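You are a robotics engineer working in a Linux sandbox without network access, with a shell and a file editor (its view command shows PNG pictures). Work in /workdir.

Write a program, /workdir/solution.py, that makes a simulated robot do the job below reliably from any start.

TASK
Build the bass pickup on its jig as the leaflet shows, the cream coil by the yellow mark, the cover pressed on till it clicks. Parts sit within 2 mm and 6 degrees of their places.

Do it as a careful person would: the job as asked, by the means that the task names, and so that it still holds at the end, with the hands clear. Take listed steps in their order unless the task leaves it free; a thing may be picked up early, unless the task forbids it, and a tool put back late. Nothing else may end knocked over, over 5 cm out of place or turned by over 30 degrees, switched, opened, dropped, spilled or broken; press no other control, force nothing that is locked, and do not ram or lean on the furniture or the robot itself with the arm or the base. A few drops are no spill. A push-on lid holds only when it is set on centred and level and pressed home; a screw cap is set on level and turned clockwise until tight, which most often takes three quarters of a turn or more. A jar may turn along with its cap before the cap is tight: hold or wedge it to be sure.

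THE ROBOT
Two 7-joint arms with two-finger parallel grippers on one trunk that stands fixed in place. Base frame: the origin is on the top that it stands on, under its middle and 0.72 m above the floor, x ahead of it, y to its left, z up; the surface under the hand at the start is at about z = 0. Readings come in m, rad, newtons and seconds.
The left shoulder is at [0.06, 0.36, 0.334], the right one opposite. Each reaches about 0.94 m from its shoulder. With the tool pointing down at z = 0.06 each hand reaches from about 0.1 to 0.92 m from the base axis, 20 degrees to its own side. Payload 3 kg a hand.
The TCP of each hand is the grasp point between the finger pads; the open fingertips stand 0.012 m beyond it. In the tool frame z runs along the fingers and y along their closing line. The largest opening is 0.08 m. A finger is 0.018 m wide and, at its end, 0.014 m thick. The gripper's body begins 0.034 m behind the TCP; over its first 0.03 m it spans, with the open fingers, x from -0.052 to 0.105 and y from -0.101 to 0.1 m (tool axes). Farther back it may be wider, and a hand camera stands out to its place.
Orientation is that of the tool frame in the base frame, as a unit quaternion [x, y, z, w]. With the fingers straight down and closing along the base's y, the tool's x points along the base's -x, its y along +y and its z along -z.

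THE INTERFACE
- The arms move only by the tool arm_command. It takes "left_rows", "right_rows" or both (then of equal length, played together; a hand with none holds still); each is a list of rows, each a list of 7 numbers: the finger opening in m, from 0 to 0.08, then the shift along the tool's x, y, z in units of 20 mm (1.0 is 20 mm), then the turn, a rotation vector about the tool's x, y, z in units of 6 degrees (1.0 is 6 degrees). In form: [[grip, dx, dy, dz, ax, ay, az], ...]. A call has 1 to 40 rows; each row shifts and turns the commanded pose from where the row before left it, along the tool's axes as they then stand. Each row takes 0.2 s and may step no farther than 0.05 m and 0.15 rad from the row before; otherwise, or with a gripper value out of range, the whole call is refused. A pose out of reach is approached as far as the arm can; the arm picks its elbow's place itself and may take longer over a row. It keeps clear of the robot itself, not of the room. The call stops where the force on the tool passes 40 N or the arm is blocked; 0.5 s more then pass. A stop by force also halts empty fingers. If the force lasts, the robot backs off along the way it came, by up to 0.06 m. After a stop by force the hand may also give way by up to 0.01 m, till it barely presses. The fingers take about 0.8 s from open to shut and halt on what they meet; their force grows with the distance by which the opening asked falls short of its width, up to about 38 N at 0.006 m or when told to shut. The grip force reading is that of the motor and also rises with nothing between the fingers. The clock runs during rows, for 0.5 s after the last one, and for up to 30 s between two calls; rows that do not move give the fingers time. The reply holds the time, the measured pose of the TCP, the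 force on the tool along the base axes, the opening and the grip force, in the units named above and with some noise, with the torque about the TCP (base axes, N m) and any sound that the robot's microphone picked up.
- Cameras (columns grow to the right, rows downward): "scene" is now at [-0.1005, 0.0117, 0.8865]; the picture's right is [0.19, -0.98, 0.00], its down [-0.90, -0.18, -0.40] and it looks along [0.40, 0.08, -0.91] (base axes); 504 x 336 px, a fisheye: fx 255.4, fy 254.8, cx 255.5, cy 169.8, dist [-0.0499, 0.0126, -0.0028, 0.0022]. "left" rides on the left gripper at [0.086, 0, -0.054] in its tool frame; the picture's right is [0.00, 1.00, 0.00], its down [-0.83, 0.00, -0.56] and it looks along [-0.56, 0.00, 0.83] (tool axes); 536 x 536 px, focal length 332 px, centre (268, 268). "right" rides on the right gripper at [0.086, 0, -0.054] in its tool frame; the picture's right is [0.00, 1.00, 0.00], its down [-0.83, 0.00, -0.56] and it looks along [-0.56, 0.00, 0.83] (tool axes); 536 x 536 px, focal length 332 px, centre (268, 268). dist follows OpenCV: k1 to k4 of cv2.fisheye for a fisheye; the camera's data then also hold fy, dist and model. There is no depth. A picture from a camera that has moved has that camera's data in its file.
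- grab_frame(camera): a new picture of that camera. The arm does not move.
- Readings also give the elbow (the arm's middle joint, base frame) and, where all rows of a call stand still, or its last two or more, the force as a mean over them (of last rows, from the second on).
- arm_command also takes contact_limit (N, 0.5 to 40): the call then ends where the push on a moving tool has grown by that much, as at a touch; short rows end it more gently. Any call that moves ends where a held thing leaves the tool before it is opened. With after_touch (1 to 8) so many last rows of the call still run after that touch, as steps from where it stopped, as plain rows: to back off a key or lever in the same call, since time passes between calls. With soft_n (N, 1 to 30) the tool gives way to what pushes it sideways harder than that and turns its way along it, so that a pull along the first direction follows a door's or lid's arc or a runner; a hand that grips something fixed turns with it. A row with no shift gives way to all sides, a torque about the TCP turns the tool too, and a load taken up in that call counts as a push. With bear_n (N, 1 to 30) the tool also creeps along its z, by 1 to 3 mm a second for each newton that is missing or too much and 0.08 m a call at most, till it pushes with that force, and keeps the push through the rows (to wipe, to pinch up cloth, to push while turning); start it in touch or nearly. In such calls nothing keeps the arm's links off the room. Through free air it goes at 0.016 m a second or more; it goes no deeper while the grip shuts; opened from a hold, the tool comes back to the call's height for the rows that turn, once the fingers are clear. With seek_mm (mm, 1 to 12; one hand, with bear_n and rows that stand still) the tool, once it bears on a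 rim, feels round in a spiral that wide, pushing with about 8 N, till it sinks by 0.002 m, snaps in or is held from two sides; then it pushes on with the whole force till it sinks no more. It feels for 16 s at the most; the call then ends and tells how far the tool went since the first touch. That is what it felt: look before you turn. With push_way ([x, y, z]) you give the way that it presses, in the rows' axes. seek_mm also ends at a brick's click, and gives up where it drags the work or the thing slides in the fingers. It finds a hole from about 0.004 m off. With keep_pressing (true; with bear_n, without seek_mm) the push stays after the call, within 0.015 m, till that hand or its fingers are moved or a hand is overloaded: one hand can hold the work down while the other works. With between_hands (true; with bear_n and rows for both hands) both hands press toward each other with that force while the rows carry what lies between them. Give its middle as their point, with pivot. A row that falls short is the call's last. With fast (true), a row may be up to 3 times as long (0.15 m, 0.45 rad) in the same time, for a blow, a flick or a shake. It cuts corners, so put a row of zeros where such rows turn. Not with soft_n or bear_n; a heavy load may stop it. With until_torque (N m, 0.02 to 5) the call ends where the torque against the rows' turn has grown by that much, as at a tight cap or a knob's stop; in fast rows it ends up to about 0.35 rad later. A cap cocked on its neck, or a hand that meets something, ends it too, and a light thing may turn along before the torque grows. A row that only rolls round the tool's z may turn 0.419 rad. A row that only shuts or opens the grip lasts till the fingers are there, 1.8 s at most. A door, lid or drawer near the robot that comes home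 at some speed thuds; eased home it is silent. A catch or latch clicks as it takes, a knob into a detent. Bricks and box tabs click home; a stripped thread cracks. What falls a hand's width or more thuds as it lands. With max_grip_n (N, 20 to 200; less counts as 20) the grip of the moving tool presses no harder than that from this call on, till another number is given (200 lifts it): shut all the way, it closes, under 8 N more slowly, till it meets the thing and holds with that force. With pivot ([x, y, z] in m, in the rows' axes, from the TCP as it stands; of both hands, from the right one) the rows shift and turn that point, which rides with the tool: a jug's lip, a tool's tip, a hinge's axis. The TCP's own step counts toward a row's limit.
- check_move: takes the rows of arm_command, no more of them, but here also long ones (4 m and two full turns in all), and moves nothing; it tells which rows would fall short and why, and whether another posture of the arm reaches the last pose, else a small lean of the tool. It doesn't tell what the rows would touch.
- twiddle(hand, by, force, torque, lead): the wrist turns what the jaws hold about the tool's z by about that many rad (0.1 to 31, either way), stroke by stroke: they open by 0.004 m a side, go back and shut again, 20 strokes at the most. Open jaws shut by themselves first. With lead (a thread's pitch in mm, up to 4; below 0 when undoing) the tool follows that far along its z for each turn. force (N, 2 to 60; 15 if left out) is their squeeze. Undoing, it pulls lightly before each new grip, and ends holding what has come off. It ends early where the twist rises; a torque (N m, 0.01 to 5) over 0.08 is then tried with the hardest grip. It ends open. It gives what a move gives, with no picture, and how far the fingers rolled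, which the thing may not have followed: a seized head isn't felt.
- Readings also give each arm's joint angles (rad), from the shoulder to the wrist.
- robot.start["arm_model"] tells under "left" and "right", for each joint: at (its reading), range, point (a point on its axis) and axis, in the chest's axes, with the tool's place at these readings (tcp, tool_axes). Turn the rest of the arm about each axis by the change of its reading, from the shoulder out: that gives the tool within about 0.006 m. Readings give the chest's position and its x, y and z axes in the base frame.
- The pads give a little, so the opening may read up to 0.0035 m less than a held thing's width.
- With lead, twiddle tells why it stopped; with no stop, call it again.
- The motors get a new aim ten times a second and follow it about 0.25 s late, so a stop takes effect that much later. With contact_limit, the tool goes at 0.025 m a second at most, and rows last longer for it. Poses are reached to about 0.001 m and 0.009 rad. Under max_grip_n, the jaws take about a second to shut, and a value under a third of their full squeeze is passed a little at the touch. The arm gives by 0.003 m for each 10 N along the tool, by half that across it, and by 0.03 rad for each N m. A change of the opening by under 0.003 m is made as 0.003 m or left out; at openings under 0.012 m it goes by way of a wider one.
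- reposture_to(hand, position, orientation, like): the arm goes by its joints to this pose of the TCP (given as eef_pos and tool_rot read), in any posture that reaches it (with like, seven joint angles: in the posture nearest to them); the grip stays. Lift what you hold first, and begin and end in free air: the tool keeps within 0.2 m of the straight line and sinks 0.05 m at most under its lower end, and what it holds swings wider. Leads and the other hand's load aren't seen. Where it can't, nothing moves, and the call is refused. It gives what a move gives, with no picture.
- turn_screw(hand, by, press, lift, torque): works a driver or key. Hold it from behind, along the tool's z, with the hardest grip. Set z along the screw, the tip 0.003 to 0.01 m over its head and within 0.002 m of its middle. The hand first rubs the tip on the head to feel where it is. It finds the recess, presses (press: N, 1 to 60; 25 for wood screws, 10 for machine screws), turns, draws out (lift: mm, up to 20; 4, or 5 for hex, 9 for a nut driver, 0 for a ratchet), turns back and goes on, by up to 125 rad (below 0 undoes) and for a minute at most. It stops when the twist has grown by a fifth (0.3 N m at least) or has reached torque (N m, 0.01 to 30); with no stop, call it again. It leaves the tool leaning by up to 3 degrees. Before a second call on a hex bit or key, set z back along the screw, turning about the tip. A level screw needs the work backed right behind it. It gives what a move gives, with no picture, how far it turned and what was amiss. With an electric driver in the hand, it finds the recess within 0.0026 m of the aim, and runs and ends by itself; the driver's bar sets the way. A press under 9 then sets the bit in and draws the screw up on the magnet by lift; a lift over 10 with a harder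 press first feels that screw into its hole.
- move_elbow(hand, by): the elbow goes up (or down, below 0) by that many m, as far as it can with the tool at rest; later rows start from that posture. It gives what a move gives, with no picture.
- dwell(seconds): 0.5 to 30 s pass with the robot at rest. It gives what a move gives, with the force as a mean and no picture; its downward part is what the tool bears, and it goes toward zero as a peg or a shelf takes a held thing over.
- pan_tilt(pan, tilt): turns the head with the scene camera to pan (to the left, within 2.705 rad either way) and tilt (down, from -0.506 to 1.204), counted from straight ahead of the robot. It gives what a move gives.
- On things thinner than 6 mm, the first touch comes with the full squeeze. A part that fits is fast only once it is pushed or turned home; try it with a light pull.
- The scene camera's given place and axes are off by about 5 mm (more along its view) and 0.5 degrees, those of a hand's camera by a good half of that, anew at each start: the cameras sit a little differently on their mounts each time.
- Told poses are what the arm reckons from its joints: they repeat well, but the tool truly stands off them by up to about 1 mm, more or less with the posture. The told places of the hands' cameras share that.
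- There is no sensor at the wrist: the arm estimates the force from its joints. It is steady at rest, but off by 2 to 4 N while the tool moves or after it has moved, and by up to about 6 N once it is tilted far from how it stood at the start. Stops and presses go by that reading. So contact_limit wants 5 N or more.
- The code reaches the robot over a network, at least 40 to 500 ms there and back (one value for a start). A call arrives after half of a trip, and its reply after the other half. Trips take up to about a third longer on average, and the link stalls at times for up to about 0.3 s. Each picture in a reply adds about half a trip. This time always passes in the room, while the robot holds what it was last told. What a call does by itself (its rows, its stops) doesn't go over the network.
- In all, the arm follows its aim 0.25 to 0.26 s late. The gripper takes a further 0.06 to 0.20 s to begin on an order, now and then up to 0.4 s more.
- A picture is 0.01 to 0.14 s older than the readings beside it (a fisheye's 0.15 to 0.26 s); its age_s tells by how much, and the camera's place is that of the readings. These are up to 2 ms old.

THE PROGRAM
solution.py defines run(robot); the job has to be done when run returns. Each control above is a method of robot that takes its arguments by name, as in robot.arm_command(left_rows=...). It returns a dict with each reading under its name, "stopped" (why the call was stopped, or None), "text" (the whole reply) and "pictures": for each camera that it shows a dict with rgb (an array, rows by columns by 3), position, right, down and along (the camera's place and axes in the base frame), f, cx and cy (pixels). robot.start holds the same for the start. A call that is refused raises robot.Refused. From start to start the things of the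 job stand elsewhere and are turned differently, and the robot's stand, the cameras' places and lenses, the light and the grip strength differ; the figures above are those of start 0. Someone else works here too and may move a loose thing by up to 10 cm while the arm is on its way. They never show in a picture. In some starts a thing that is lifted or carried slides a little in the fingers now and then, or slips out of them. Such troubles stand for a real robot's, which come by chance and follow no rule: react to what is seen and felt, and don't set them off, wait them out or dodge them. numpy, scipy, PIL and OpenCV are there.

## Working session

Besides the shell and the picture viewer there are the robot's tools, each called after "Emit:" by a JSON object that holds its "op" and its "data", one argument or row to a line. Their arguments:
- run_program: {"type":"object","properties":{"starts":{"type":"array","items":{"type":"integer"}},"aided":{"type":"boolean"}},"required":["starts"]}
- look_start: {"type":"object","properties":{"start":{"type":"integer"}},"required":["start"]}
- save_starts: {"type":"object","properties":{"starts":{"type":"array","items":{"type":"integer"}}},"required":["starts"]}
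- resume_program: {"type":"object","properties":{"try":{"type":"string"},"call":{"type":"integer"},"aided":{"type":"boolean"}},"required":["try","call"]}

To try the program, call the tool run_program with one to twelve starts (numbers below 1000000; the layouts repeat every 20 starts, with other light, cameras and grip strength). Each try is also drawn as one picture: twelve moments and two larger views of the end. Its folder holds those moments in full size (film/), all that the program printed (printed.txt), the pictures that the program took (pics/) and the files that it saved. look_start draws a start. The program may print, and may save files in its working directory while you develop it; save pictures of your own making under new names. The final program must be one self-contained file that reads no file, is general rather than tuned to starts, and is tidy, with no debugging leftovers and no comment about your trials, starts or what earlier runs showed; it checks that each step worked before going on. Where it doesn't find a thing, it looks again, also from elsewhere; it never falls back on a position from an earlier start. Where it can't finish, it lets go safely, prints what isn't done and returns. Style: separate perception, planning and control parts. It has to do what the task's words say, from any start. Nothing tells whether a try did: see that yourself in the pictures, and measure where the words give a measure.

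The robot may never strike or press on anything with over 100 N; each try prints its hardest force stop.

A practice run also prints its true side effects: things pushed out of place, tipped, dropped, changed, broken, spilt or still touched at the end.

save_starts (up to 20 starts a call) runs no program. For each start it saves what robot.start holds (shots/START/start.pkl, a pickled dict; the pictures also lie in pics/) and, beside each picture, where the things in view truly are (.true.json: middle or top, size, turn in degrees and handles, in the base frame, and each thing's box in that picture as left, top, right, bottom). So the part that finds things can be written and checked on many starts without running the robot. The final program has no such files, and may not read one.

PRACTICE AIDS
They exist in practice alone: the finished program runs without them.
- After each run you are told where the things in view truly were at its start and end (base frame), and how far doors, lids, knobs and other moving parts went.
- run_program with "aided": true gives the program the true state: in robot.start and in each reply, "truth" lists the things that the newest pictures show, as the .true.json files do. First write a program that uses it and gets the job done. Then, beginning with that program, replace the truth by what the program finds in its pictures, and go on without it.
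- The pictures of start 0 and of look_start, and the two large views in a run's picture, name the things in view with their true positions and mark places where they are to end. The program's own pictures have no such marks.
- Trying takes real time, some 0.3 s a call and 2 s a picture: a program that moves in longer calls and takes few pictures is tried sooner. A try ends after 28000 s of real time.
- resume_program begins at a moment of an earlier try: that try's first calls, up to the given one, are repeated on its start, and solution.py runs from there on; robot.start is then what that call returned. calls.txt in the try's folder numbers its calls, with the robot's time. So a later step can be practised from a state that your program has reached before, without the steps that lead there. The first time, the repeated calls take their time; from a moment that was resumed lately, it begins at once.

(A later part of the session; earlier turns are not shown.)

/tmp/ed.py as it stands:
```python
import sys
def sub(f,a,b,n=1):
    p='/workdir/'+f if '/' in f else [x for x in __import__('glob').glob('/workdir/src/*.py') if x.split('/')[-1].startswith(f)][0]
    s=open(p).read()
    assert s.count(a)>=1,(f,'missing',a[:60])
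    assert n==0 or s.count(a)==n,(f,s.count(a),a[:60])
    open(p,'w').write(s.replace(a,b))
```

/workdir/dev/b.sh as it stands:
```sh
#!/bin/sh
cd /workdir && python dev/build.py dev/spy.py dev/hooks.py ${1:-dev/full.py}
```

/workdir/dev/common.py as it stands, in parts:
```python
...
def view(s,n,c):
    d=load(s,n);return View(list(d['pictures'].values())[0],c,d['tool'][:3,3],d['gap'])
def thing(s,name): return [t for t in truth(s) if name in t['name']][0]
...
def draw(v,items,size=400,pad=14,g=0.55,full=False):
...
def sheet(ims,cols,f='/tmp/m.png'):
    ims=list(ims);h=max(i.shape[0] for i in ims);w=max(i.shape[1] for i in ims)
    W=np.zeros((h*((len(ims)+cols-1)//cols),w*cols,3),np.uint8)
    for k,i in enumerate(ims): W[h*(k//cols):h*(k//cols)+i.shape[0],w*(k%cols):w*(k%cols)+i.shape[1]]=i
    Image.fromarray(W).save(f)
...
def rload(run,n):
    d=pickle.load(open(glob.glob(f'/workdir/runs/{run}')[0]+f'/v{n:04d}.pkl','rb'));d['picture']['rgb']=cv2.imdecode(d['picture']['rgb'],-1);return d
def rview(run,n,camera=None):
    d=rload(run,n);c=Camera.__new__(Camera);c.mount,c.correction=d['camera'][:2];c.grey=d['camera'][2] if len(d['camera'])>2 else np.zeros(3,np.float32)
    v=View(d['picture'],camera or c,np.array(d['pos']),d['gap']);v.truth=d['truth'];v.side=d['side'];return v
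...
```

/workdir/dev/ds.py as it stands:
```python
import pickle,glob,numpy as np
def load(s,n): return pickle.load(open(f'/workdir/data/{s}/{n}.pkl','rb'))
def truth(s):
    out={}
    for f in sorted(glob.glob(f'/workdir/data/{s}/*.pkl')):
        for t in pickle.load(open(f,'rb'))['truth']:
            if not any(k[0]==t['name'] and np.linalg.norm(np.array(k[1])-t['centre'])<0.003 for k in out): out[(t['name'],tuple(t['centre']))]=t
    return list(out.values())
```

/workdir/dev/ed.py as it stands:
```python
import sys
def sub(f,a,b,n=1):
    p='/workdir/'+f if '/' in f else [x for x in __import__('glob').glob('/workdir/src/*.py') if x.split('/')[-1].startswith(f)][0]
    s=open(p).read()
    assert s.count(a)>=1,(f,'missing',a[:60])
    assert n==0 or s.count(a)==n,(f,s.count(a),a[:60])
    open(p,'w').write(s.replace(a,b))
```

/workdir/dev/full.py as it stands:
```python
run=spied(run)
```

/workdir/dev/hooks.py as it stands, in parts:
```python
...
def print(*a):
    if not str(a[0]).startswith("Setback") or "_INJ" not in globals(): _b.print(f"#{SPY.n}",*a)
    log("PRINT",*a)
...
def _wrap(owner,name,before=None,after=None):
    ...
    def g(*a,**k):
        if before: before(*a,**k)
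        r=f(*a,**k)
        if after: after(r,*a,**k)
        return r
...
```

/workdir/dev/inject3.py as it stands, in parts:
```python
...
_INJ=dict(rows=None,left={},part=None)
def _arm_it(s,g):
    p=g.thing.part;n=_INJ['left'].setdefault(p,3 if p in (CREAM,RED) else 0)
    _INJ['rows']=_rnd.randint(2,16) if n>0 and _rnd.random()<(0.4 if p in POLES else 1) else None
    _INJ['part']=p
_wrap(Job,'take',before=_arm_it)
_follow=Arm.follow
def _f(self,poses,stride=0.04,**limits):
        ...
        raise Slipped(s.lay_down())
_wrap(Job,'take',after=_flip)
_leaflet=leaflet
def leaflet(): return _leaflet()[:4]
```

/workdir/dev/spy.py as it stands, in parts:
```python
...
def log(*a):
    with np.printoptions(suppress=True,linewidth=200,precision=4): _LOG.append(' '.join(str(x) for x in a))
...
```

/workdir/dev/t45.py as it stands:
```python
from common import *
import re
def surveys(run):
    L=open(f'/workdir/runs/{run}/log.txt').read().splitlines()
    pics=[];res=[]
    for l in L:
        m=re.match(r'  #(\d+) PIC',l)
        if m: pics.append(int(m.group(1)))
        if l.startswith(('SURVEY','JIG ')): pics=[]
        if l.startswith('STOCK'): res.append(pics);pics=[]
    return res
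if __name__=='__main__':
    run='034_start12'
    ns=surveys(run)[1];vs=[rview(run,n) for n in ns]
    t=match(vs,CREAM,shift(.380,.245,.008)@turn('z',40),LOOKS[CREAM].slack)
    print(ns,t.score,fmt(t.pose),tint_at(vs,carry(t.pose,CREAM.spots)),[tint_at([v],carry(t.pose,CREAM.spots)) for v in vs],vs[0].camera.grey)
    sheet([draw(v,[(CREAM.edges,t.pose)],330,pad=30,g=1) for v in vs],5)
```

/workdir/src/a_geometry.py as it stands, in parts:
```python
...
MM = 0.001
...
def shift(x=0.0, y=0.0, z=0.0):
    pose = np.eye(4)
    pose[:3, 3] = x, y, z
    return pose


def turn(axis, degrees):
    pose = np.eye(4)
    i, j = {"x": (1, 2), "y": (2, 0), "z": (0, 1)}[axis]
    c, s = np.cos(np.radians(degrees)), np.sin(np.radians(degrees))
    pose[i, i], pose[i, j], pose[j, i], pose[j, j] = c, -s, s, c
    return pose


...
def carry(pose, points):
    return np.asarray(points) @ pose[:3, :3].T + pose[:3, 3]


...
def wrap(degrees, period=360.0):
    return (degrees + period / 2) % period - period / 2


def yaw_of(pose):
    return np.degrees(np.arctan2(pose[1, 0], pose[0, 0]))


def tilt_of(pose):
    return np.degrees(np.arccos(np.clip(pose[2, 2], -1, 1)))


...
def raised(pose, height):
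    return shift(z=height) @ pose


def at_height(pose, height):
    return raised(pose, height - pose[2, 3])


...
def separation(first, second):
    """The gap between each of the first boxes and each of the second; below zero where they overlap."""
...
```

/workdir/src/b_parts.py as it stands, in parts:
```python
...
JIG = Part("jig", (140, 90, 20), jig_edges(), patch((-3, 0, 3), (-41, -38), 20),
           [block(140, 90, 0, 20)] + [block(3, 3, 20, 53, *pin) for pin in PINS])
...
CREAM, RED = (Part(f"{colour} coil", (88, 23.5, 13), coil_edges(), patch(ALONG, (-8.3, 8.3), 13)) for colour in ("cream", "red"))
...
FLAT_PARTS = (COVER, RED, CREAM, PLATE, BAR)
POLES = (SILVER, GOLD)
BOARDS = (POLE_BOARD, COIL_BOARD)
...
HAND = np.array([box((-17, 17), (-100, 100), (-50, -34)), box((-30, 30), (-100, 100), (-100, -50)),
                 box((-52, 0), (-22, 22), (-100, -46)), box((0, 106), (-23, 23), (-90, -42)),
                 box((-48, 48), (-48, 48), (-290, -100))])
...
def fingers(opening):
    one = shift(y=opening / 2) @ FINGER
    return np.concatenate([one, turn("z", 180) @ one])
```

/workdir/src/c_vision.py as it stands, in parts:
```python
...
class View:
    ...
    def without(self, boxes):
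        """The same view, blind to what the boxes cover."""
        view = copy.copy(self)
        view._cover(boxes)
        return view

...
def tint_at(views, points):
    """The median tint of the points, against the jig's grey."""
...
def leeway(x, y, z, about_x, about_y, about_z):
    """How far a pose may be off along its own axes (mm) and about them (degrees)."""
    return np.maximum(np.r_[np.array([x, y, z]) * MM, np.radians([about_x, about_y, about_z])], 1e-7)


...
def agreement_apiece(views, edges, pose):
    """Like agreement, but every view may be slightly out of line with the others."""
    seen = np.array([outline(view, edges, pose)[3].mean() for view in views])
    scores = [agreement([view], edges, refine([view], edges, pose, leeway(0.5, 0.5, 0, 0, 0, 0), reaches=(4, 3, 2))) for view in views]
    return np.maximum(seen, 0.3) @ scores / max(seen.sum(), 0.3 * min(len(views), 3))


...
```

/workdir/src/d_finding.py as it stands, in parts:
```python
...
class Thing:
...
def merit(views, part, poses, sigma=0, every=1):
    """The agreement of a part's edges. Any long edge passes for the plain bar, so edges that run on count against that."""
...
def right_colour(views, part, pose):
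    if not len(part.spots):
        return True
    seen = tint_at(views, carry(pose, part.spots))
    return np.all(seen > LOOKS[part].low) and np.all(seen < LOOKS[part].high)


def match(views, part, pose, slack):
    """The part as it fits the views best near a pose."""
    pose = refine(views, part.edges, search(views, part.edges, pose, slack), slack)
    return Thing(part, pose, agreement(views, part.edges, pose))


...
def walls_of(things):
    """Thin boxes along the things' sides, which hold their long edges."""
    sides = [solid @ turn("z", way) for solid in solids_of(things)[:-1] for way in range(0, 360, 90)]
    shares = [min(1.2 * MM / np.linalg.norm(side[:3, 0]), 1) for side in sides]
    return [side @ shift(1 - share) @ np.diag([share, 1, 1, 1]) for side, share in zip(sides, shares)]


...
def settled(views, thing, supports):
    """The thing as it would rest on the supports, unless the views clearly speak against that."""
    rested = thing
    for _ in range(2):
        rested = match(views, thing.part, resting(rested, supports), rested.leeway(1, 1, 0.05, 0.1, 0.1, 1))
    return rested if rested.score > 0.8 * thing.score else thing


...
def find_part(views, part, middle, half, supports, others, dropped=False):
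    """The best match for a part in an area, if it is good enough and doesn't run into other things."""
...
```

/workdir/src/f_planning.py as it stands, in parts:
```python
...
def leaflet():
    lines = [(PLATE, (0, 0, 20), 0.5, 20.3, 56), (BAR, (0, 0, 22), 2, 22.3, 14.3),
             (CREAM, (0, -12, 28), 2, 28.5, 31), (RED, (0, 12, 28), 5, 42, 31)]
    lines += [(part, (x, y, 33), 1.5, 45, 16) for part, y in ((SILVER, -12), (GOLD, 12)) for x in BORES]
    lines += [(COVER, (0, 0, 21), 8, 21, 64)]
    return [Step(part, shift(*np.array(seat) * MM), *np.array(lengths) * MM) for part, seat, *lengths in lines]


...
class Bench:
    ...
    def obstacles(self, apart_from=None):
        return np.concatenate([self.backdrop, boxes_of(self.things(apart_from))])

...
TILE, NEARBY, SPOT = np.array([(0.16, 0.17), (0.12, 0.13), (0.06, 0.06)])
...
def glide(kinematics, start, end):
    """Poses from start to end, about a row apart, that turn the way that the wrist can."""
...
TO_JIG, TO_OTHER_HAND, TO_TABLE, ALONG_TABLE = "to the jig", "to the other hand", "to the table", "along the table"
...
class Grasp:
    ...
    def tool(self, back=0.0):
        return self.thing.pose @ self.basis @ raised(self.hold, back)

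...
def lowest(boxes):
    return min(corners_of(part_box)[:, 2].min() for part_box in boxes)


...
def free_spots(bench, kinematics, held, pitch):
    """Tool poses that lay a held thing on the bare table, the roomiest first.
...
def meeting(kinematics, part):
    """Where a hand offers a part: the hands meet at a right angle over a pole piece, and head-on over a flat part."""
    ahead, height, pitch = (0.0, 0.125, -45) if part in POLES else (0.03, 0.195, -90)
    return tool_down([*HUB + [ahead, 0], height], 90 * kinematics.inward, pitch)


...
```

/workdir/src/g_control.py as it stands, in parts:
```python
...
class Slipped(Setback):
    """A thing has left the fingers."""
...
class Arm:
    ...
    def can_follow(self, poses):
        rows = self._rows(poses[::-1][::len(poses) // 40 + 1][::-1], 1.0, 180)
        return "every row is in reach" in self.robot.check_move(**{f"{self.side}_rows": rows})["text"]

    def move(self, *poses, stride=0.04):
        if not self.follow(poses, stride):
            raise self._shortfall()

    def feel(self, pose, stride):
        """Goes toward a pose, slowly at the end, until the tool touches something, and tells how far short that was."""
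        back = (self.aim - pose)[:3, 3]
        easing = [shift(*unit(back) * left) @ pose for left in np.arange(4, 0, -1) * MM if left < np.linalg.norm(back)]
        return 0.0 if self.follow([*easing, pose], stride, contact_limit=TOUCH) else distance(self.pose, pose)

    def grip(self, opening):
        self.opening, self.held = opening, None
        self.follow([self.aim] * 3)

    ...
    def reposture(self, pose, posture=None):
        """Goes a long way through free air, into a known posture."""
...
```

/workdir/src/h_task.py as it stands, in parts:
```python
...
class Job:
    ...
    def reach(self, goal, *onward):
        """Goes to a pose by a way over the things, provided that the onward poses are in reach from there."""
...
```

View /tmp/m.png

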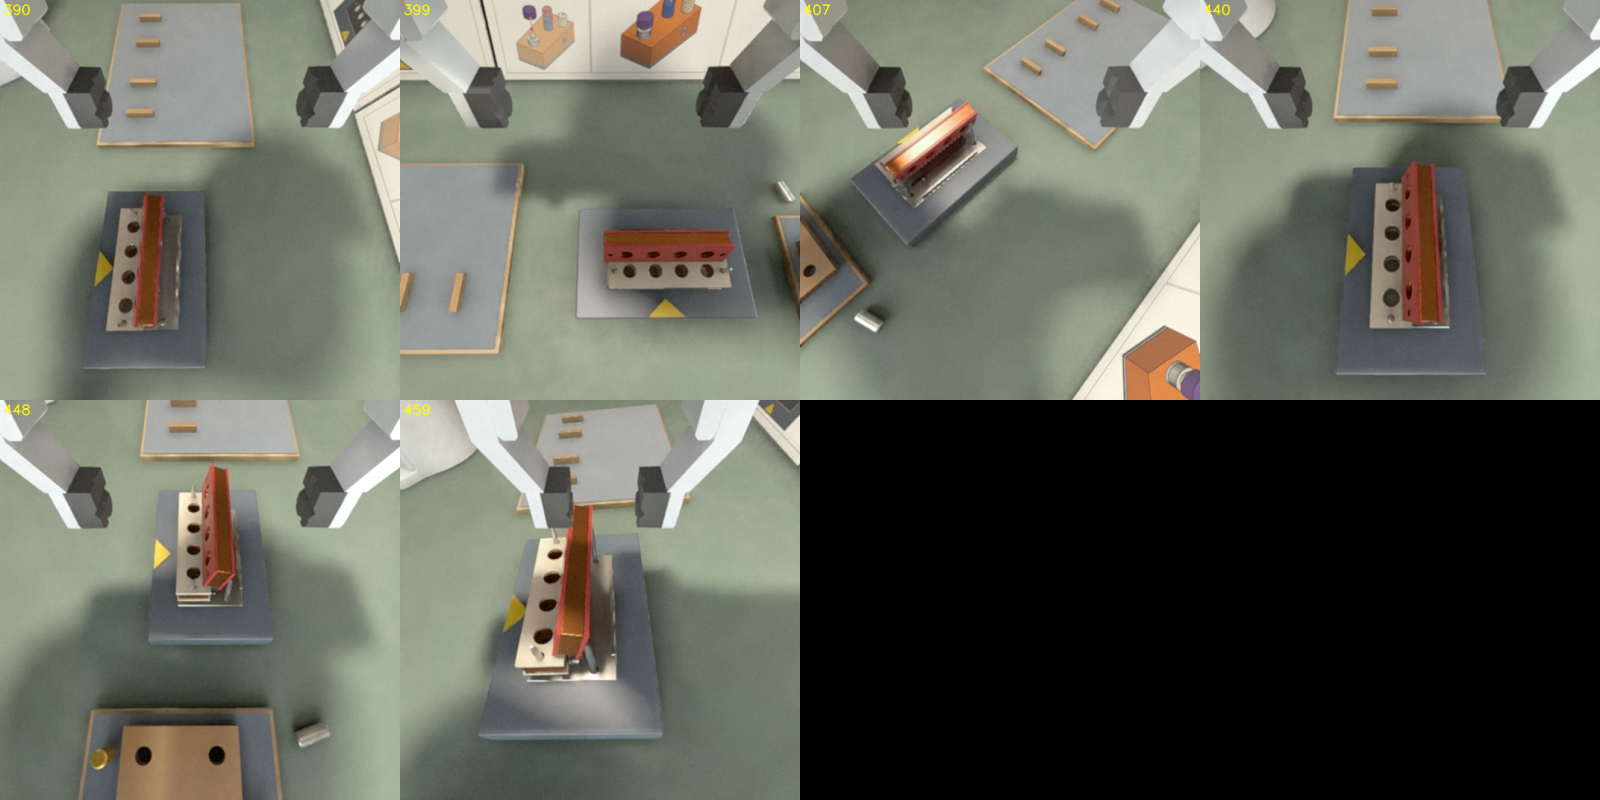

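```bash
cd /workdir/dev && cat > t56.py <<'E'
from common import *
from t45 import surveys
P={p.name:p for p in FLAT_PARTS+BOARDS+POLES}
run='037_start7'
st=pickle.load(open(f'/workdir/runs/{run}/state3.pkl','rb'))
sup=[Thing(JIG,st['jig'])]+[Thing(P[n],p,sc) for n,p,sc in st['loose'] if P[n] in BOARDS]+[Thing(s.part,st['jig']@s.seat) for s in leaflet()[:3]]
c=np.array([.294,.074,.052]);ims=[]
for ns in [n for n in surveys(run) if n and n[0]>385][:5]:
    vs=[rview(run,n) for n in ns]
    w=[v.without(walls_of(sup)) for v in vs]
    ts=[match(w,RED,shift(*c)@turn('z',-90)@turn('x',r)@shift(z=-.0065),leeway(3,1.5,1.5,4,2,2)) for r in (72,-72,108,-108)]
    print(ns[0],[(round(t.score,2),round(agreement_apiece(w,RED.edges,t.pose),2),bool(right_colour(w,RED,t.pose)),tint_at(w,carry(t.pose,RED.spots))) for t in ts])
    t=max(ts,key=lambda t:t.score);ims+=[draw(v,[(RED.edges,t.pose)],400) for v in vs[:2]]
    s=settled(w,t,sup);print('  settled',round(s.score,2),((carry(s.pose,[0,0,.0065])-c)*1000).round(1),round(tilt_of(s.pose)))
    f=find_part(vs,RED,c[:2]+.01,SPOT,sup,[],True)
    print('  found',f and (round(f.score,2),((carry(f.pose,[0,0,.0065])-c)*1000).round(1),round(tilt_of(f.pose))),flush=True)
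sheet(ims[:4],4)
E
python t56.py; sed -n 60,225p ../src/c_vision.py
```

```text
390 [(np.float64(0.33), np.float64(0.33), False, array([0.24, 0.83, 0.79], dtype=float32)), (np.float64(0.38), np.float64(0.39), True, array([-0.38,  2.46,  2.52], dtype=float32)), (np.float64(0.2), np.float64(0.2), False, array([nan, nan, nan])), (np.float64(0.21), np.float64(0.21), True, array([-0.23,  3.27,  1.57], dtype=float32))]
  settled 0.38 [-3.9  0.3  0.6] 61
  found None
419 [(np.float64(0.47), np.float64(0.47), False, array([0.13, 0.91, 0.81], dtype=float32)), (np.float64(0.43), np.float64(0.44), True, array([-0.37,  2.47,  2.35], dtype=float32)), (np.float64(0.31), np.float64(0.31), True, array([-0.21,  3.07,  1.69], dtype=float32)), (np.float64(0.29), np.float64(0.29), True, array([-0.18,  3.06,  1.61], dtype=float32))]
  settled 0.47 [-0.6  0.3 -0.8] 65
  found (np.float64(0.44), array([-3.9,  0.8,  3.8]), 64)
440 [(np.float64(0.42), np.float64(0.43), True, array([-0.23,  3.12,  1.54], dtype=float32)), (np.float64(0.31), np.float64(0.31), True, array([-0.5 ,  3.21,  2.01], dtype=float32)), (np.float64(0.17), np.float64(0.17), True, array([-0.28,  3.09,  1.57], dtype=float32)), (np.float64(0.41), np.float64(0.42), True, array([-0.58,  2.7 ,  2.46], dtype=float32))]
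  settled 0.42 [-0.9  0.3  0.9] 67
  found (np.float64(0.45), array([15. ,  0.3, -4.1]), 86)
465 [(np.float64(0.57), np.float64(0.6), False, array([0.24, 0.98, 0.81], dtype=float32)), (np.float64(0.33), np.float64(0.33), True, array([-0.23,  2.61,  1.36], dtype=float32)), (np.float64(0.32), np.float64(0.32), True, array([-0.16,  3.18,  1.63], dtype=float32)), (np.float64(0.47), np.float64(0.47), True, array([-0.13,  3.22,  1.56], dtype=float32))]
  settled 0.57 [-0.7  0.2 -0.1] 67
  found (np.float64(0.47), array([2.5, 4. , 1.5]), 84)
486 [(np.float64(0.48), np.float64(0.48), True, array([-0.24,  3.05,  1.52], dtype=float32)), (np.float64(0.31), np.float64(0.31), True, array([-0.45,  2.58,  1.64], dtype=float32)), (np.float64(0.16), np.float64(0.16), True, array([0.35, 2.25, 1.35], dtype=float32)), (np.float64(0.45), np.float64(0.42), True, array([-0.35,  2.92,  1.68], dtype=float32))]
  settled 0.48 [-0.8  0.5  1. ] 67
  found (np.float64(0.47), array([15.8,  0.2, -2.9]), 88)
        self.tone = np.dstack([tone.mean(-1), blur(red - green, 0.8), blur((red + green) / 2 - blue, 0.8)])
        self.gx, self.gy = gradients(self.tone)
        self.noise = float(np.median((self.gx ** 2 + self.gy ** 2).sum(-1)[::3, ::3])) + 2e-4
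        self.tint = tint(blur(self.rgb, 0.9))
        self.free = np.zeros(self.rgb.shape[:2], np.float32)
        self.free[4:-24, 4:-4] = 1
        self._cover(self.tool @ fingers(gap))
        columns, rows = np.meshgrid(*(np.arange(n, dtype=np.float32) for n in self.rgb.shape[1::-1]))
        rays = unit(np.dstack([columns - self.centre[0], rows - self.centre[1], np.full_like(rows, self.focal)]))
        self.steep = rays @ self.pose[2, :3] < -0.55
        self._fields = {0: edge_field(self.gx, self.gy, 8 * self.noise) * self.free[..., None]}

    @property
    def pose(self):
        return self.tool @ self.camera.mount @ self.camera.correction

    def project(self, points):
        local = carry(inverse(self.pose), points)
        return local[..., :2] / np.maximum(local[..., 2:], 0.005) * self.focal + self.centre

    def unproject(self, pixel, heights):
        """The points at several heights that a pixel may show."""
        eye = self.pose
        ray = eye[:3, :3] @ np.r_[pixel - self.centre, self.focal]
        return eye[:3, 3] + np.outer((heights - eye[2, 3]) / min(ray[2], -1.0), ray)

    def field(self, sigma):
        if sigma not in self._fields:
            self._fields[sigma] = blur(self._fields[0], sigma) * np.float32(np.hypot(1.0, sigma / 1.3))
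        return self._fields[sigma]

    def without(self, boxes):
        """The same view, blind to what the boxes cover."""
        view = copy.copy(self)
        view._cover(boxes)
        return view

    def _cover(self, boxes):
        covered = np.zeros(self.free.shape, np.uint8)
        for block in boxes:
            pixels = np.clip(self.project(corners_of(block)), -4000, 4000)
            cv2.fillConvexPoly(covered, cv2.convexHull(np.round(pixels).astype(np.int32)), 1)
        self.free = self.free * (1 - cv2.dilate(covered, np.ones((7, 7), np.uint8)))


def outline(view, edges, poses):
    """For one pose or many: the edge samples' places, pixels, picture normals and visibility."""
    turned = np.swapaxes(poses[..., :3, :3], -1, -2)
    points, tangents = edges[:, :3] @ turned + poses[..., None, :3, 3], edges[:, 3:6] @ turned
    to_eye = unit(view.pose[:3, 3] - points)
    facing = np.maximum((edges[:, 6:9] @ turned * to_eye).sum(-1), (edges[:, 9:12] @ turned * to_eye).sum(-1))
    radius = edges[:, 12:]
    if radius.any():
        across = np.cross(tangents, to_eye)
        points = points + radius * unit(across)
        facing = np.where(radius[:, 0] != 0, np.linalg.norm(across, axis=-1) - 0.1, facing)
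    pixels = view.project(points)
    along = unit(view.project(points + 0.2 * MM * tangents) - pixels)
    seen = np.clip((facing - 0.08) / 0.15, 0, 1) * sample(view.free, pixels)[..., 0]
    return points, pixels, along[..., ::-1] * [1, -1], seen


def agreement(views, edges, poses, sigma=0):
    """How well the pictures' edges follow the model's, from about 0 (chance) to 1."""
    total = weight = 0.0
    for view in views:
        _, pixels, normals, seen = outline(view, edges, poses)
        field = sample(view.field(sigma), pixels)
        nx, ny = normals[..., 0], normals[..., 1]
        total = total + (seen * np.minimum(field[..., 0] * (nx * nx - ny * ny) + field[..., 1] * 2 * nx * ny, 1)).sum(-1)
        weight = weight + seen.sum(-1)
    return total / np.maximum(weight, 0.3 * len(edges) * min(len(views), 3))


def tint_at(views, points):
    """The median tint of the points, against the jig's grey."""
    tints = []
    for view in views:
        pixels = view.project(points)
        tints += list((sample(view.tint, pixels) - view.camera.grey)[sample(view.free, pixels)[:, 0] > 0.9])
    return np.median(tints, 0) if tints else np.full(3, np.nan)


def edge_offsets(view, pixels, normals, reach):
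    """Along each normal: how far off the nearest clear edge is in pixels, and how clear it is."""
    steps = np.arange(-reach - 0.5, reach + 0.75, 0.5)
    probes = pixels[:, None] + steps[:, None] * normals[:, None]
    gx, gy = sample(view.gx, probes), sample(view.gy, probes)
    nx, ny = normals[:, None, :1], normals[:, None, 1:]
    across, along = ((gx * nx + gy * ny) ** 2).sum(-1), ((gy * nx - gx * ny) ** 2).sum(-1)
    clear = np.maximum(across - 2 * along, 0) / (across + along + 8 * view.noise) * sample(view.free, probes)[..., 0]
    slope = ndimage.convolve1d(np.sqrt(across), [0.25, 0.5, 0.25], axis=1, mode="nearest")
    before, here, after = slope[:, :-2], slope[:, 1:-1], slope[:, 2:]
    clear = clear[:, 1:-1] * ((here >= before) & (here > after))
    best = np.arange(len(pixels)), (clear * here ** 0.3 * np.exp(-0.7 * (steps[1:-1] / reach) ** 2)).argmax(1)
    peak = 0.25 * (before - after)[best] / np.minimum((before - 2 * here + after)[best], -1e-9)
    return steps[1:-1][best[1]] + np.clip(peak, -0.25, 0.25), clear[best]


def edge_equations(view, edges, pose, reach):
    """Weighted linear equations that tie edge offsets to small moves of the part and the camera."""
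    points, pixels, normals, seen = outline(view, edges, pose)
    offsets, clear = edge_offsets(view, pixels, normals, reach)
    weights = np.sqrt(seen * clear / (1 + (offsets / (0.45 * reach)) ** 2) ** 2)
    eye = view.pose
    in_camera, in_part = carry(inverse(eye), points), carry(inverse(pose), points)
    depth = in_camera[:, 2:]
    pull = np.c_[normals, -(normals * in_camera[:, :2]).sum(1, keepdims=True) / depth] * view.focal / depth
    pull_on_part = pull @ eye[:3, :3].T @ pose[:3, :3]
    by_part = np.c_[pull_on_part, np.cross(in_part, pull_on_part)]
    by_camera = -np.c_[pull, np.cross(in_camera, pull)]
    return by_part * weights[:, None], by_camera * weights[:, None], offsets * weights


def leeway(x, y, z, about_x, about_y, about_z):
    """How far a pose may be off along its own axes (mm) and about them (degrees)."""
    return np.maximum(np.r_[np.array([x, y, z]) * MM, np.radians([about_x, about_y, about_z])], 1e-7)


def refine(views, edges, pose, slack, prior=None, reaches=(4, 3, 2, 1.5, 1.5)):
    """Pulls a pose that is nearly right onto the pictures' edges."""
    prior = pose if prior is None else prior
    for reach in reaches:
        by_part, _, offsets = map(np.concatenate, zip(*(edge_equations(view, edges, pose, reach) for view in views)))
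        step = np.linalg.solve(by_part.T @ by_part + np.diag(slack ** -2.0),
                               by_part.T @ offsets - step_of(inverse(prior) @ pose) / slack ** 2)
        pose = pose @ nudge(step)
    return pose


def agreement_apiece(views, edges, pose):
    """Like agreement, but every view may be slightly out of line with the others."""
    seen = np.array([outline(view, edges, pose)[3].mean() for view in views])
    scores = [agreement([view], edges, refine([view], edges, pose, leeway(0.5, 0.5, 0, 0, 0, 0), reaches=(4, 3, 2))) for view in views]
    return np.maximum(seen, 0.3) @ scores / max(seen.sum(), 0.3 * min(len(views), 3))


def search(views, edges, pose, slack, sigmas=(3, 3, 1.5, 1.5), count=160):
    """Finds the best match near a rough pose by sampling ever more narrowly around it."""
    random = np.random.default_rng(0)
    edges = edges[random.permutation(len(edges))[:90]]
    mean, spread = np.zeros(6), np.eye(6)
    for sigma in sigmas:
        trials = np.vstack([mean, random.multivariate_normal(mean, spread, count)])
        moves = np.tile(np.eye(4), (len(trials), 1, 1))
        moves[:, :3, 3] = trials[:, :3] * slack[:3]
        moves[:, :3, :3] = Rotation.from_rotvec(trials[:, 3:] * slack[3:]).as_matrix()
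        scores = agreement(views, edges, pose @ moves, sigma) - 0.002 * (trials ** 2).sum(1)
        best = trials[np.argsort(-scores)[:count // 10]]
        spread = 0.7 * (best - mean).T @ (best - mean) / len(best) + 0.15 * spread
        mean = best[:len(best) // 2].mean(0)
    return pose @ nudge(mean * slack)


def refine_with_camera(camera, views, edges, pose, slack):
    """Like refine, but the camera's correction is fitted along with the pose."""
    prior, slack = pose, np.r_[slack, leeway(4, 4, 4, 0.5, 0.5, 0.5)]
    for reach in (8, 6, 4, 3, 2, 1.5, 1.5, 1.5):
        by_part, by_camera, offsets = map(np.concatenate, zip(*(edge_equations(view, edges, pose, reach) for view in views)))
        both = np.c_[by_part, by_camera]
        drift = np.r_[step_of(inverse(prior) @ pose), step_of(camera.correction)]
        step = np.linalg.solve(both.T @ both + np.diag(slack ** -2.0), both.T @ offsets - drift / slack ** 2)
        pose, camera.correction = pose @ nudge(step[:6]), camera.correction @ nudge(step[6:])
    return pose
```

```bash
cd /workdir/dev && cat > e_.py <<'E'
from ed import sub
sub('d','''    if dropped:
        views = [view.without(walls_of(supports + others)) for view in views]
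    grid =''','''    whole = views
    if dropped:
        views = [view.without(walls_of(supports + others)) for view in views]
    grid =''')
sub('d','''    for thing in sorted(found, key=lambda thing: -merit(views, part, thing.pose)):
        if (right_colour(views, part, thing.pose)''','''    for thing in sorted(found, key=lambda thing: -merit(views + whole * dropped, part, thing.pose)):
        if (right_colour(whole, part, thing.pose)''')
E
cp -r ../src /tmp/src_before && python e_.py && sed -i 's/^    print(ns\[0\].*/    print(ns[0],[(round(t.score,2),round(agreement(vs,RED.edges,t.pose),2)) for t in ts])/' t56.py && python t56.py | sed 's/np.float64//g'; ls t*.py | tr '\n' ' '; head -c 1500 t49.py; head -c 1200 t44.py
```

```text
390 [((0.33), (0.5)), ((0.38), (0.25)), ((0.2), (0.37)), ((0.21), (0.55))]
  settled 0.38 [-3.9  0.3  0.6] 61
  found None
419 [((0.47), (0.54)), ((0.43), (0.3)), ((0.31), (0.35)), ((0.29), (0.62))]
  settled 0.47 [-0.6  0.3 -0.8] 65
  found ((0.44), array([-3.9,  0.8,  3.8]), 64)
440 [((0.42), (0.43)), ((0.31), (0.37)), ((0.17), (0.17)), ((0.41), (0.44))]
  settled 0.42 [-0.9  0.3  0.9] 67
  found ((0.43), array([-1.7,  0.2,  1. ]), 64)
465 [((0.57), (0.52)), ((0.33), (0.32)), ((0.32), (0.24)), ((0.47), (0.64))]
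  settled 0.57 [-0.7  0.2 -0.1] 67
  found ((0.53), array([-0.9, -0.1,  0.8]), 66)
486 [((0.48), (0.44)), ((0.31), (0.34)), ((0.16), (0.2)), ((0.45), (0.62))]
  settled 0.48 [-0.8  0.5  1. ] 67
  found ((0.31), array([ 2.7, -0.6,  0.7]), 90)
t1.py t10.py t11.py t12.py t13.py t14.py t15.py t16.py t17.py t18.py t19.py t2.py t20.py t21.py t22.py t23.py t24.py t25.py t26.py t27.py t28.py t29.py t3.py t30.py t31.py t32.py t33.py t34.py t35.py t36.py t37.py t38.py t4.py t40.py t41.py t42.py t43.py t44.py t45.py t46.py t47.py t48.py t49.py t5.py t50.py t51.py t52.py t53.py t54.py t55.py t56.py t6.py t7.py t8.py t9.py from common import *
run='034_start19'
ims=[];seen=[]
for n in rnums(run):
    d=rload(run,n)
    t=[t for t in d['truth'] or [] if 'cream' in t['name']]
    if not t or abs(t[0]['tilt']-90)>3 or t[0]['centre'][2]>.02: continue
    v=rview(run,n);c=np.array(t[0]['centre']);e=v.pose[:3,3]-c
    if any(np.linalg.norm(e-s)<.04 for s in seen): continue
    seen.append(e)
    p=v.project(c);h=0.06*v.focal/np.linalg.norm(e);k=330/(2*h)
    ims.append(label(cv2.warpAffine(gam(v.rgb,1),np.array([[k,0,165-k*p[0]],[0,k,165-k*p[1]]]),(330,330),flags=cv2.INTER_CUBIC),f'{n} {(e*1000).round()}'))
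    if len(ims)==8: break
sheet(ims,4);print(t)
from common import *
import re
def plate_views(run):
    L=open(f'/workdir/runs/{run}/log.txt').read().splitlines()
    pics=[];res=[]
    for l in L:
        m=re.match(r'  #(\d+) PIC',l)
        if m: pics.append(int(m.group(1)))
        if l.startswith('SEAT base'): res+=pics[-2:]
    return res[-2:]
acc=[0,0];n=0;eyes=[0,0]
xs,ys=np.meshgrid(np.arange(-46,46,1/16),np.arange(-16,16,1/16))
P=np.dstack([xs,ys,np.full_like(xs,2.)])*MM
for run in sorted(glob.glob('/workdir/runs/03[02]_*')):
    run=run.split('/')[-1]
    try: J=pickle.load(open(f'/workdir/runs/{run}/state1.pkl','rb'))['jig']
    except: continue
    vs=[rview(run,k) for k in plate_views(run)]
    p=match(vs,PLATE,J@shift(z=20*MM),leeway(1,1,0,0,0,1)).pose
    for i,v in enumerate(vs):
        im=np.log(sample(v.rgb,v.project(carry(p,P))).mean(-1)+10);acc[i]=acc[i]+im-blur(im,40)
        eyes[i]=eyes[i]+carry(inverse(p),v.pose[:3,3])*1000
    n+=1
print([e/n for e in eyes])
out=[]
for a in acc:
    im=np.repeat(np.clip(128+500*a/n,0,255).astype(np.uint8)[...,None],3,-1).copy()
    for x in range(-45,46):
        X=int((x+46)*16);cv2.line(im,(X,250 if x%5 else 240),(X,262),(255,0,0),1)
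        if x%5==0: cv2.putText(i
```

```bash
cd /workdir/dev && cat > e_.py <<'E'
from ed import sub
sub('h','''            giver.reposture(meeting(giver.kinematics, step.part))
''','''            offer = meeting(giver.kinematics, step.part)
            with contextlib.suppress(OutOfReach):
                giver.reposture(offer)
            giver.move(*glide(giver.kinematics, giver.aim, offer))
''')
sub('h','''arm.feel(grasp.tool(back), stride=0.005 if back else 0.003)''','''arm.feel(off_table(grasp.tool(back), grasp.opening), stride=0.005 if back else 0.003)''')
sub('f','''def hover(bench''','''def off_table(tool, opening):
    """A tool pose, raised as far as it takes to keep the fingertips clear of the table."""
    return raised(tool, max(1.2 * MM - lowest(tool @ fingers(opening)), 0))


def hover(bench''')
E
python e_.py
python - <<'E'
s=open('/workdir/dev/inject3.py').read()
s=s.replace("if n>0 and _rnd","if n>0 and not g.thing.on_side and g.onward!=TO_TABLE and _rnd")
s=s.replace("3 if p in (CREAM,RED) else 0","1 if p in (CREAM,RED) else 0")
s=s.replace("_wrap(Job,'take',after=_flip)","""_wrap(Job,'take',after=_flip)
def _stand(r,s,g):
    # stands a coil on its side: the hand rolls 60 degrees and lets it go
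    p=g.thing.part
    if p in (CREAM,RED) and g.onward==TO_JIG and not _INJ['left'].get(p.name):
        _INJ['left'][p.name]=1;_INJ['rows']=None;log('INJECT stand');a=s.arm
        h=Thing(p,a.held.pose)
        for spot in itertools.islice(free_spots(s.bench,a.kinematics,h,g.pitch),20):
            top=raised(spot,.11)
            if s.reach(top):
                roll=_rnd.choice((-1,1))
                for r in (roll,-roll):
                    t=raised(spot,.05)@turn('y',-g.pitch)@turn('x',r*_rnd.uniform(44,50))@turn('y',g.pitch)
                    if a.can_follow([at_height(t,top[2,3]),t]) and separation(t@HAND,s.bench.obstacles()).min()>0:
                        a.move(at_height(t,top[2,3]),t,stride=.02);a.grip(.06);a.move(at_height(t,top[2,3]),top,stride=.02)
                        raise Slipped(Thing(p,spot))
#_wrap(Job,'take',after=_stand)""")
open('/workdir/dev/inject3.py','w').write(s)
E
cd ..; for r in 036_start14 036_start19 034_start19 037_start0 037_start11 037_start13 037_start14 037_start19; do echo $r; grep -n -B0 "^TRUE.*, \(8[0-9]\|9[0-9]\))" runs/$r/log.txt | uniq -f1 | head -3; grep "^INJECT" runs/$r/log.txt | tr '\n' ';'; echo; done; cat dev/resume.py
```

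```text
036_start14
302:TRUE [([316.0, 186.0, 12.0], -173.0, 90)]
--
316:TRUE [([316.0, 186.0, 12.0], -173.0, 90)]
INJECT cream coil 3;INJECT cream coil 2;INJECT red coil 4;INJECT red coil 1;
036_start19
325:TRUE [([416.0, 88.0, 12.0], -101.0, 90)]
--
339:TRUE [([416.0, 88.0, 12.0], -101.0, 90)]
INJECT base plate 8;INJECT cream coil 1;INJECT cream coil 1;INJECT red coil 3;INJECT red coil 3;
034_start19
282:TRUE [([297.0, 130.0, 34.0], -103.0, 93)]
--
296:TRUE [([297.0, 130.0, 34.0], -103.0, 93)]
INJECT base plate 9;INJECT ferrite bar 2;INJECT cream coil 6;
037_start0
INJECT flip;INJECT cream coil 5;
037_start11
262:TRUE [([238.0, 65.0, 37.0], -101.0, 88)]
--
280:TRUE [([238.0, 65.0, 37.0], -101.0, 88)]
INJECT flip;INJECT cream coil 7;INJECT cream coil 12;INJECT cream coil 5;INJECT red coil 3;INJECT red coil 3;
037_start13
374:TRUE [([350.0, 59.0, 12.0], -53.0, 90)]
--
388:TRUE [([350.0, 59.0, 12.0], -53.0, 90)]
INJECT flip;INJECT cream coil 1;INJECT cream coil 2;INJECT cream coil 2;INJECT red coil 1;INJECT red coil 3;INJECT red coil 3;
037_start14
INJECT flip;INJECT cream coil 5;INJECT red coil 5;INJECT red coil 2;INJECT red coil 1;
037_start19
INJECT flip;INJECT cream coil 3;INJECT cream coil 3;INJECT cream coil 0;INJECT red coil 3;
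"""python dev/resume.py RUN K LAST [extra.py]: builds a solution.py that goes on from step K up to step LAST (exclusive)"""
import sys,pickle,base64,os
run,k,last=sys.argv[1],int(sys.argv[2]),int(sys.argv[3])
raw=open(f'/workdir/runs/{run}/state{k}.pkl','rb').read()
open('/tmp/res.py','w').write(f'''
import base64 as _b64
def run(robot):
    st=_pk.loads(_b64.b64decode({base64.b64encode(raw)!r}))
    P={{p.name:p for p in (*LOOKS,*POLES)}}
    def mk(c,d): o=c.__new__(c);o.__dict__.update(d);return o
    arms={{}}
    def init(self,r,side):
        a=st['arms'][side];self.__dict__.update(a['own']);self.robot=r;self.kinematics=mk(Kinematics,a['kin']);self.camera=CAMS[side]=mk(Camera,a['cam']);arms[side]=self
    Arm.__init__=init
    job=Job(robot);steps=leaflet();b=job.bench
    job.arm=arms[st['arm']];job.jig_seen_by={{arms[s]:a['jig'] for s,a in st['arms'].items()}}
    b.jig=Thing(JIG,st['jig']);b.backdrop=st['backdrop'];b.loose=[Thing(P[n],p,c) for n,p,c in st['loose']];b.done=steps[:st['k']];b.last_seen={{P[n]:v for n,v in st['last_seen'].items()}}
    job.begin=lambda:None
    try: job.build(steps[st['k']:{last}])
    except (Setback,Impasse) as e: print('Stopped',e)
    job.finish()
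''')
os.system('cd /workdir && python dev/build.py dev/spy.py dev/hooks.py /tmp/res.py '+(' '.join(sys.argv[4:]) or 'dev/full.py'))
print('call',pickle.loads(raw)['call'])
```

```bash
cd /workdir && python - <<'E'
s=open('/workdir/dev/inject3.py').read()
a=s.index('def _stand');b=s.index('_leaflet=leaflet')
s=s[:a]+s[b:]
s=s.replace("1 if p in (CREAM,RED) else 0","3 if p in (CREAM,RED) else 0")
s=s.replace("    _INJ['part']=p\n","    _INJ['part']=p\n    if g.thing.on_side: _INJ['left'][p]=0\n",1)
open('/workdir/dev/inject3.py','w').write(s)
E
sh dev/b.sh dev/inject3.py
cat > dev/t57.py <<'E'
"""regression: finding dropped flat parts. usage: t57.py SRC_DIR out"""
import sys,re
from common import *
for _f in sorted(glob.glob(sys.argv[1]+'/*.py')): exec(compile(open(_f).read(),_f,'exec'))
cv2.setNumThreads(1)
P={p.name:p for p in FLAT_PARTS+BOARDS+POLES};out=open(sys.argv[2],'w')
for path in sorted(glob.glob('/workdir/runs/'+(sys.argv[3] if len(sys.argv)>3 else '03[467]')+'_*')):
    run=path.split('/')[-1];k=-1;part=None;pics=[];cnt=0
    try: L=open(path+'/log.txt').read().splitlines()
    except: continue
    for l in L:
        if l.startswith('====='): k+=1;part=None
        m=re.match(r'PRINT Setback: the (.*) slipped',l)
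        if m: part=P[m.group(1)];cnt=0
        if l.startswith('GRASP'): part=None
        if l.startswith(('SURVEY','JIG ')): pics=[]
        m=re.match(r'  #(\d+) PIC',l)
        if m: pics.append(int(m.group(1)))
        if l.startswith('STOCK'):
            ns,pics=pics,[]
            if part not in FLAT_PARTS or not ns or cnt>=1: continue
            t=[t for n in ns for t in rload(run,n)['truth'] or [] if part.name in t['name']]
            if len(t)<2: continue
            t=t[-1];cnt+=1
            st=pickle.load(open(f'{path}/state{k}.pkl','rb'))
            sup=[Thing(JIG,st['jig'])]+[Thing(P[n],p,sc) for n,p,sc in st['loose'] if P[n] in BOARDS]+[Thing(s.part,st['jig']@s.seat) for s in leaflet()[:k]]
            oth=[Thing(P[n],p,sc) for n,p,sc in st['loose'] if P[n] in FLAT_PARTS and P[n] is not part]
            f=find_part([rview(run,n) for n in ns],part,np.array(t['centre'][:2])+.02,NEARBY,sup,oth,True)
            print(run,ns[0],part.name,t['tilt'],'|',f and f"{f.score:.2f} d{np.linalg.norm(carry(f.pose,[0,0,part.height/2])-t['centre'])*1000:.0f} t{tilt_of(f.pose):.0f} y{wrap(yaw_of(f.pose)-t['yaw'],180):.0f}",file=out,flush=True)
E
cd dev; (OMP_NUM_THREADS=1 nice python t57.py /tmp/src_before /tmp/r_a.txt >/tmp/r_a.err 2>&1 &) ; cp -r ../src /tmp/src_after; (OMP_NUM_THREADS=1 nice python t57.py /tmp/src_after /tmp/r_b.txt > /tmp/r_b.err 2>&1 &); sleep 30; cat /tmp/r_a.txt /tmp/r_b.txt /tmp/r_a.err
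```

```text
034_start0 112 base plate 0 | 0.66 d0 t0 y-0
034_start0 223 cream coil 90 | 0.68 d0 t90 y-0
034_start0 749 cream coil 90 | 0.70 d0 t90 y-0
034_start0 1096 cream coil 180 | 0.82 d1 t2 y-0
034_start0 112 base plate 0 | 0.66 d0 t0 y-0
034_start0 223 cream coil 90 | 0.68 d0 t90 y-0
034_start0 749 cream coil 90 | 0.70 d0 t90 y-0
```

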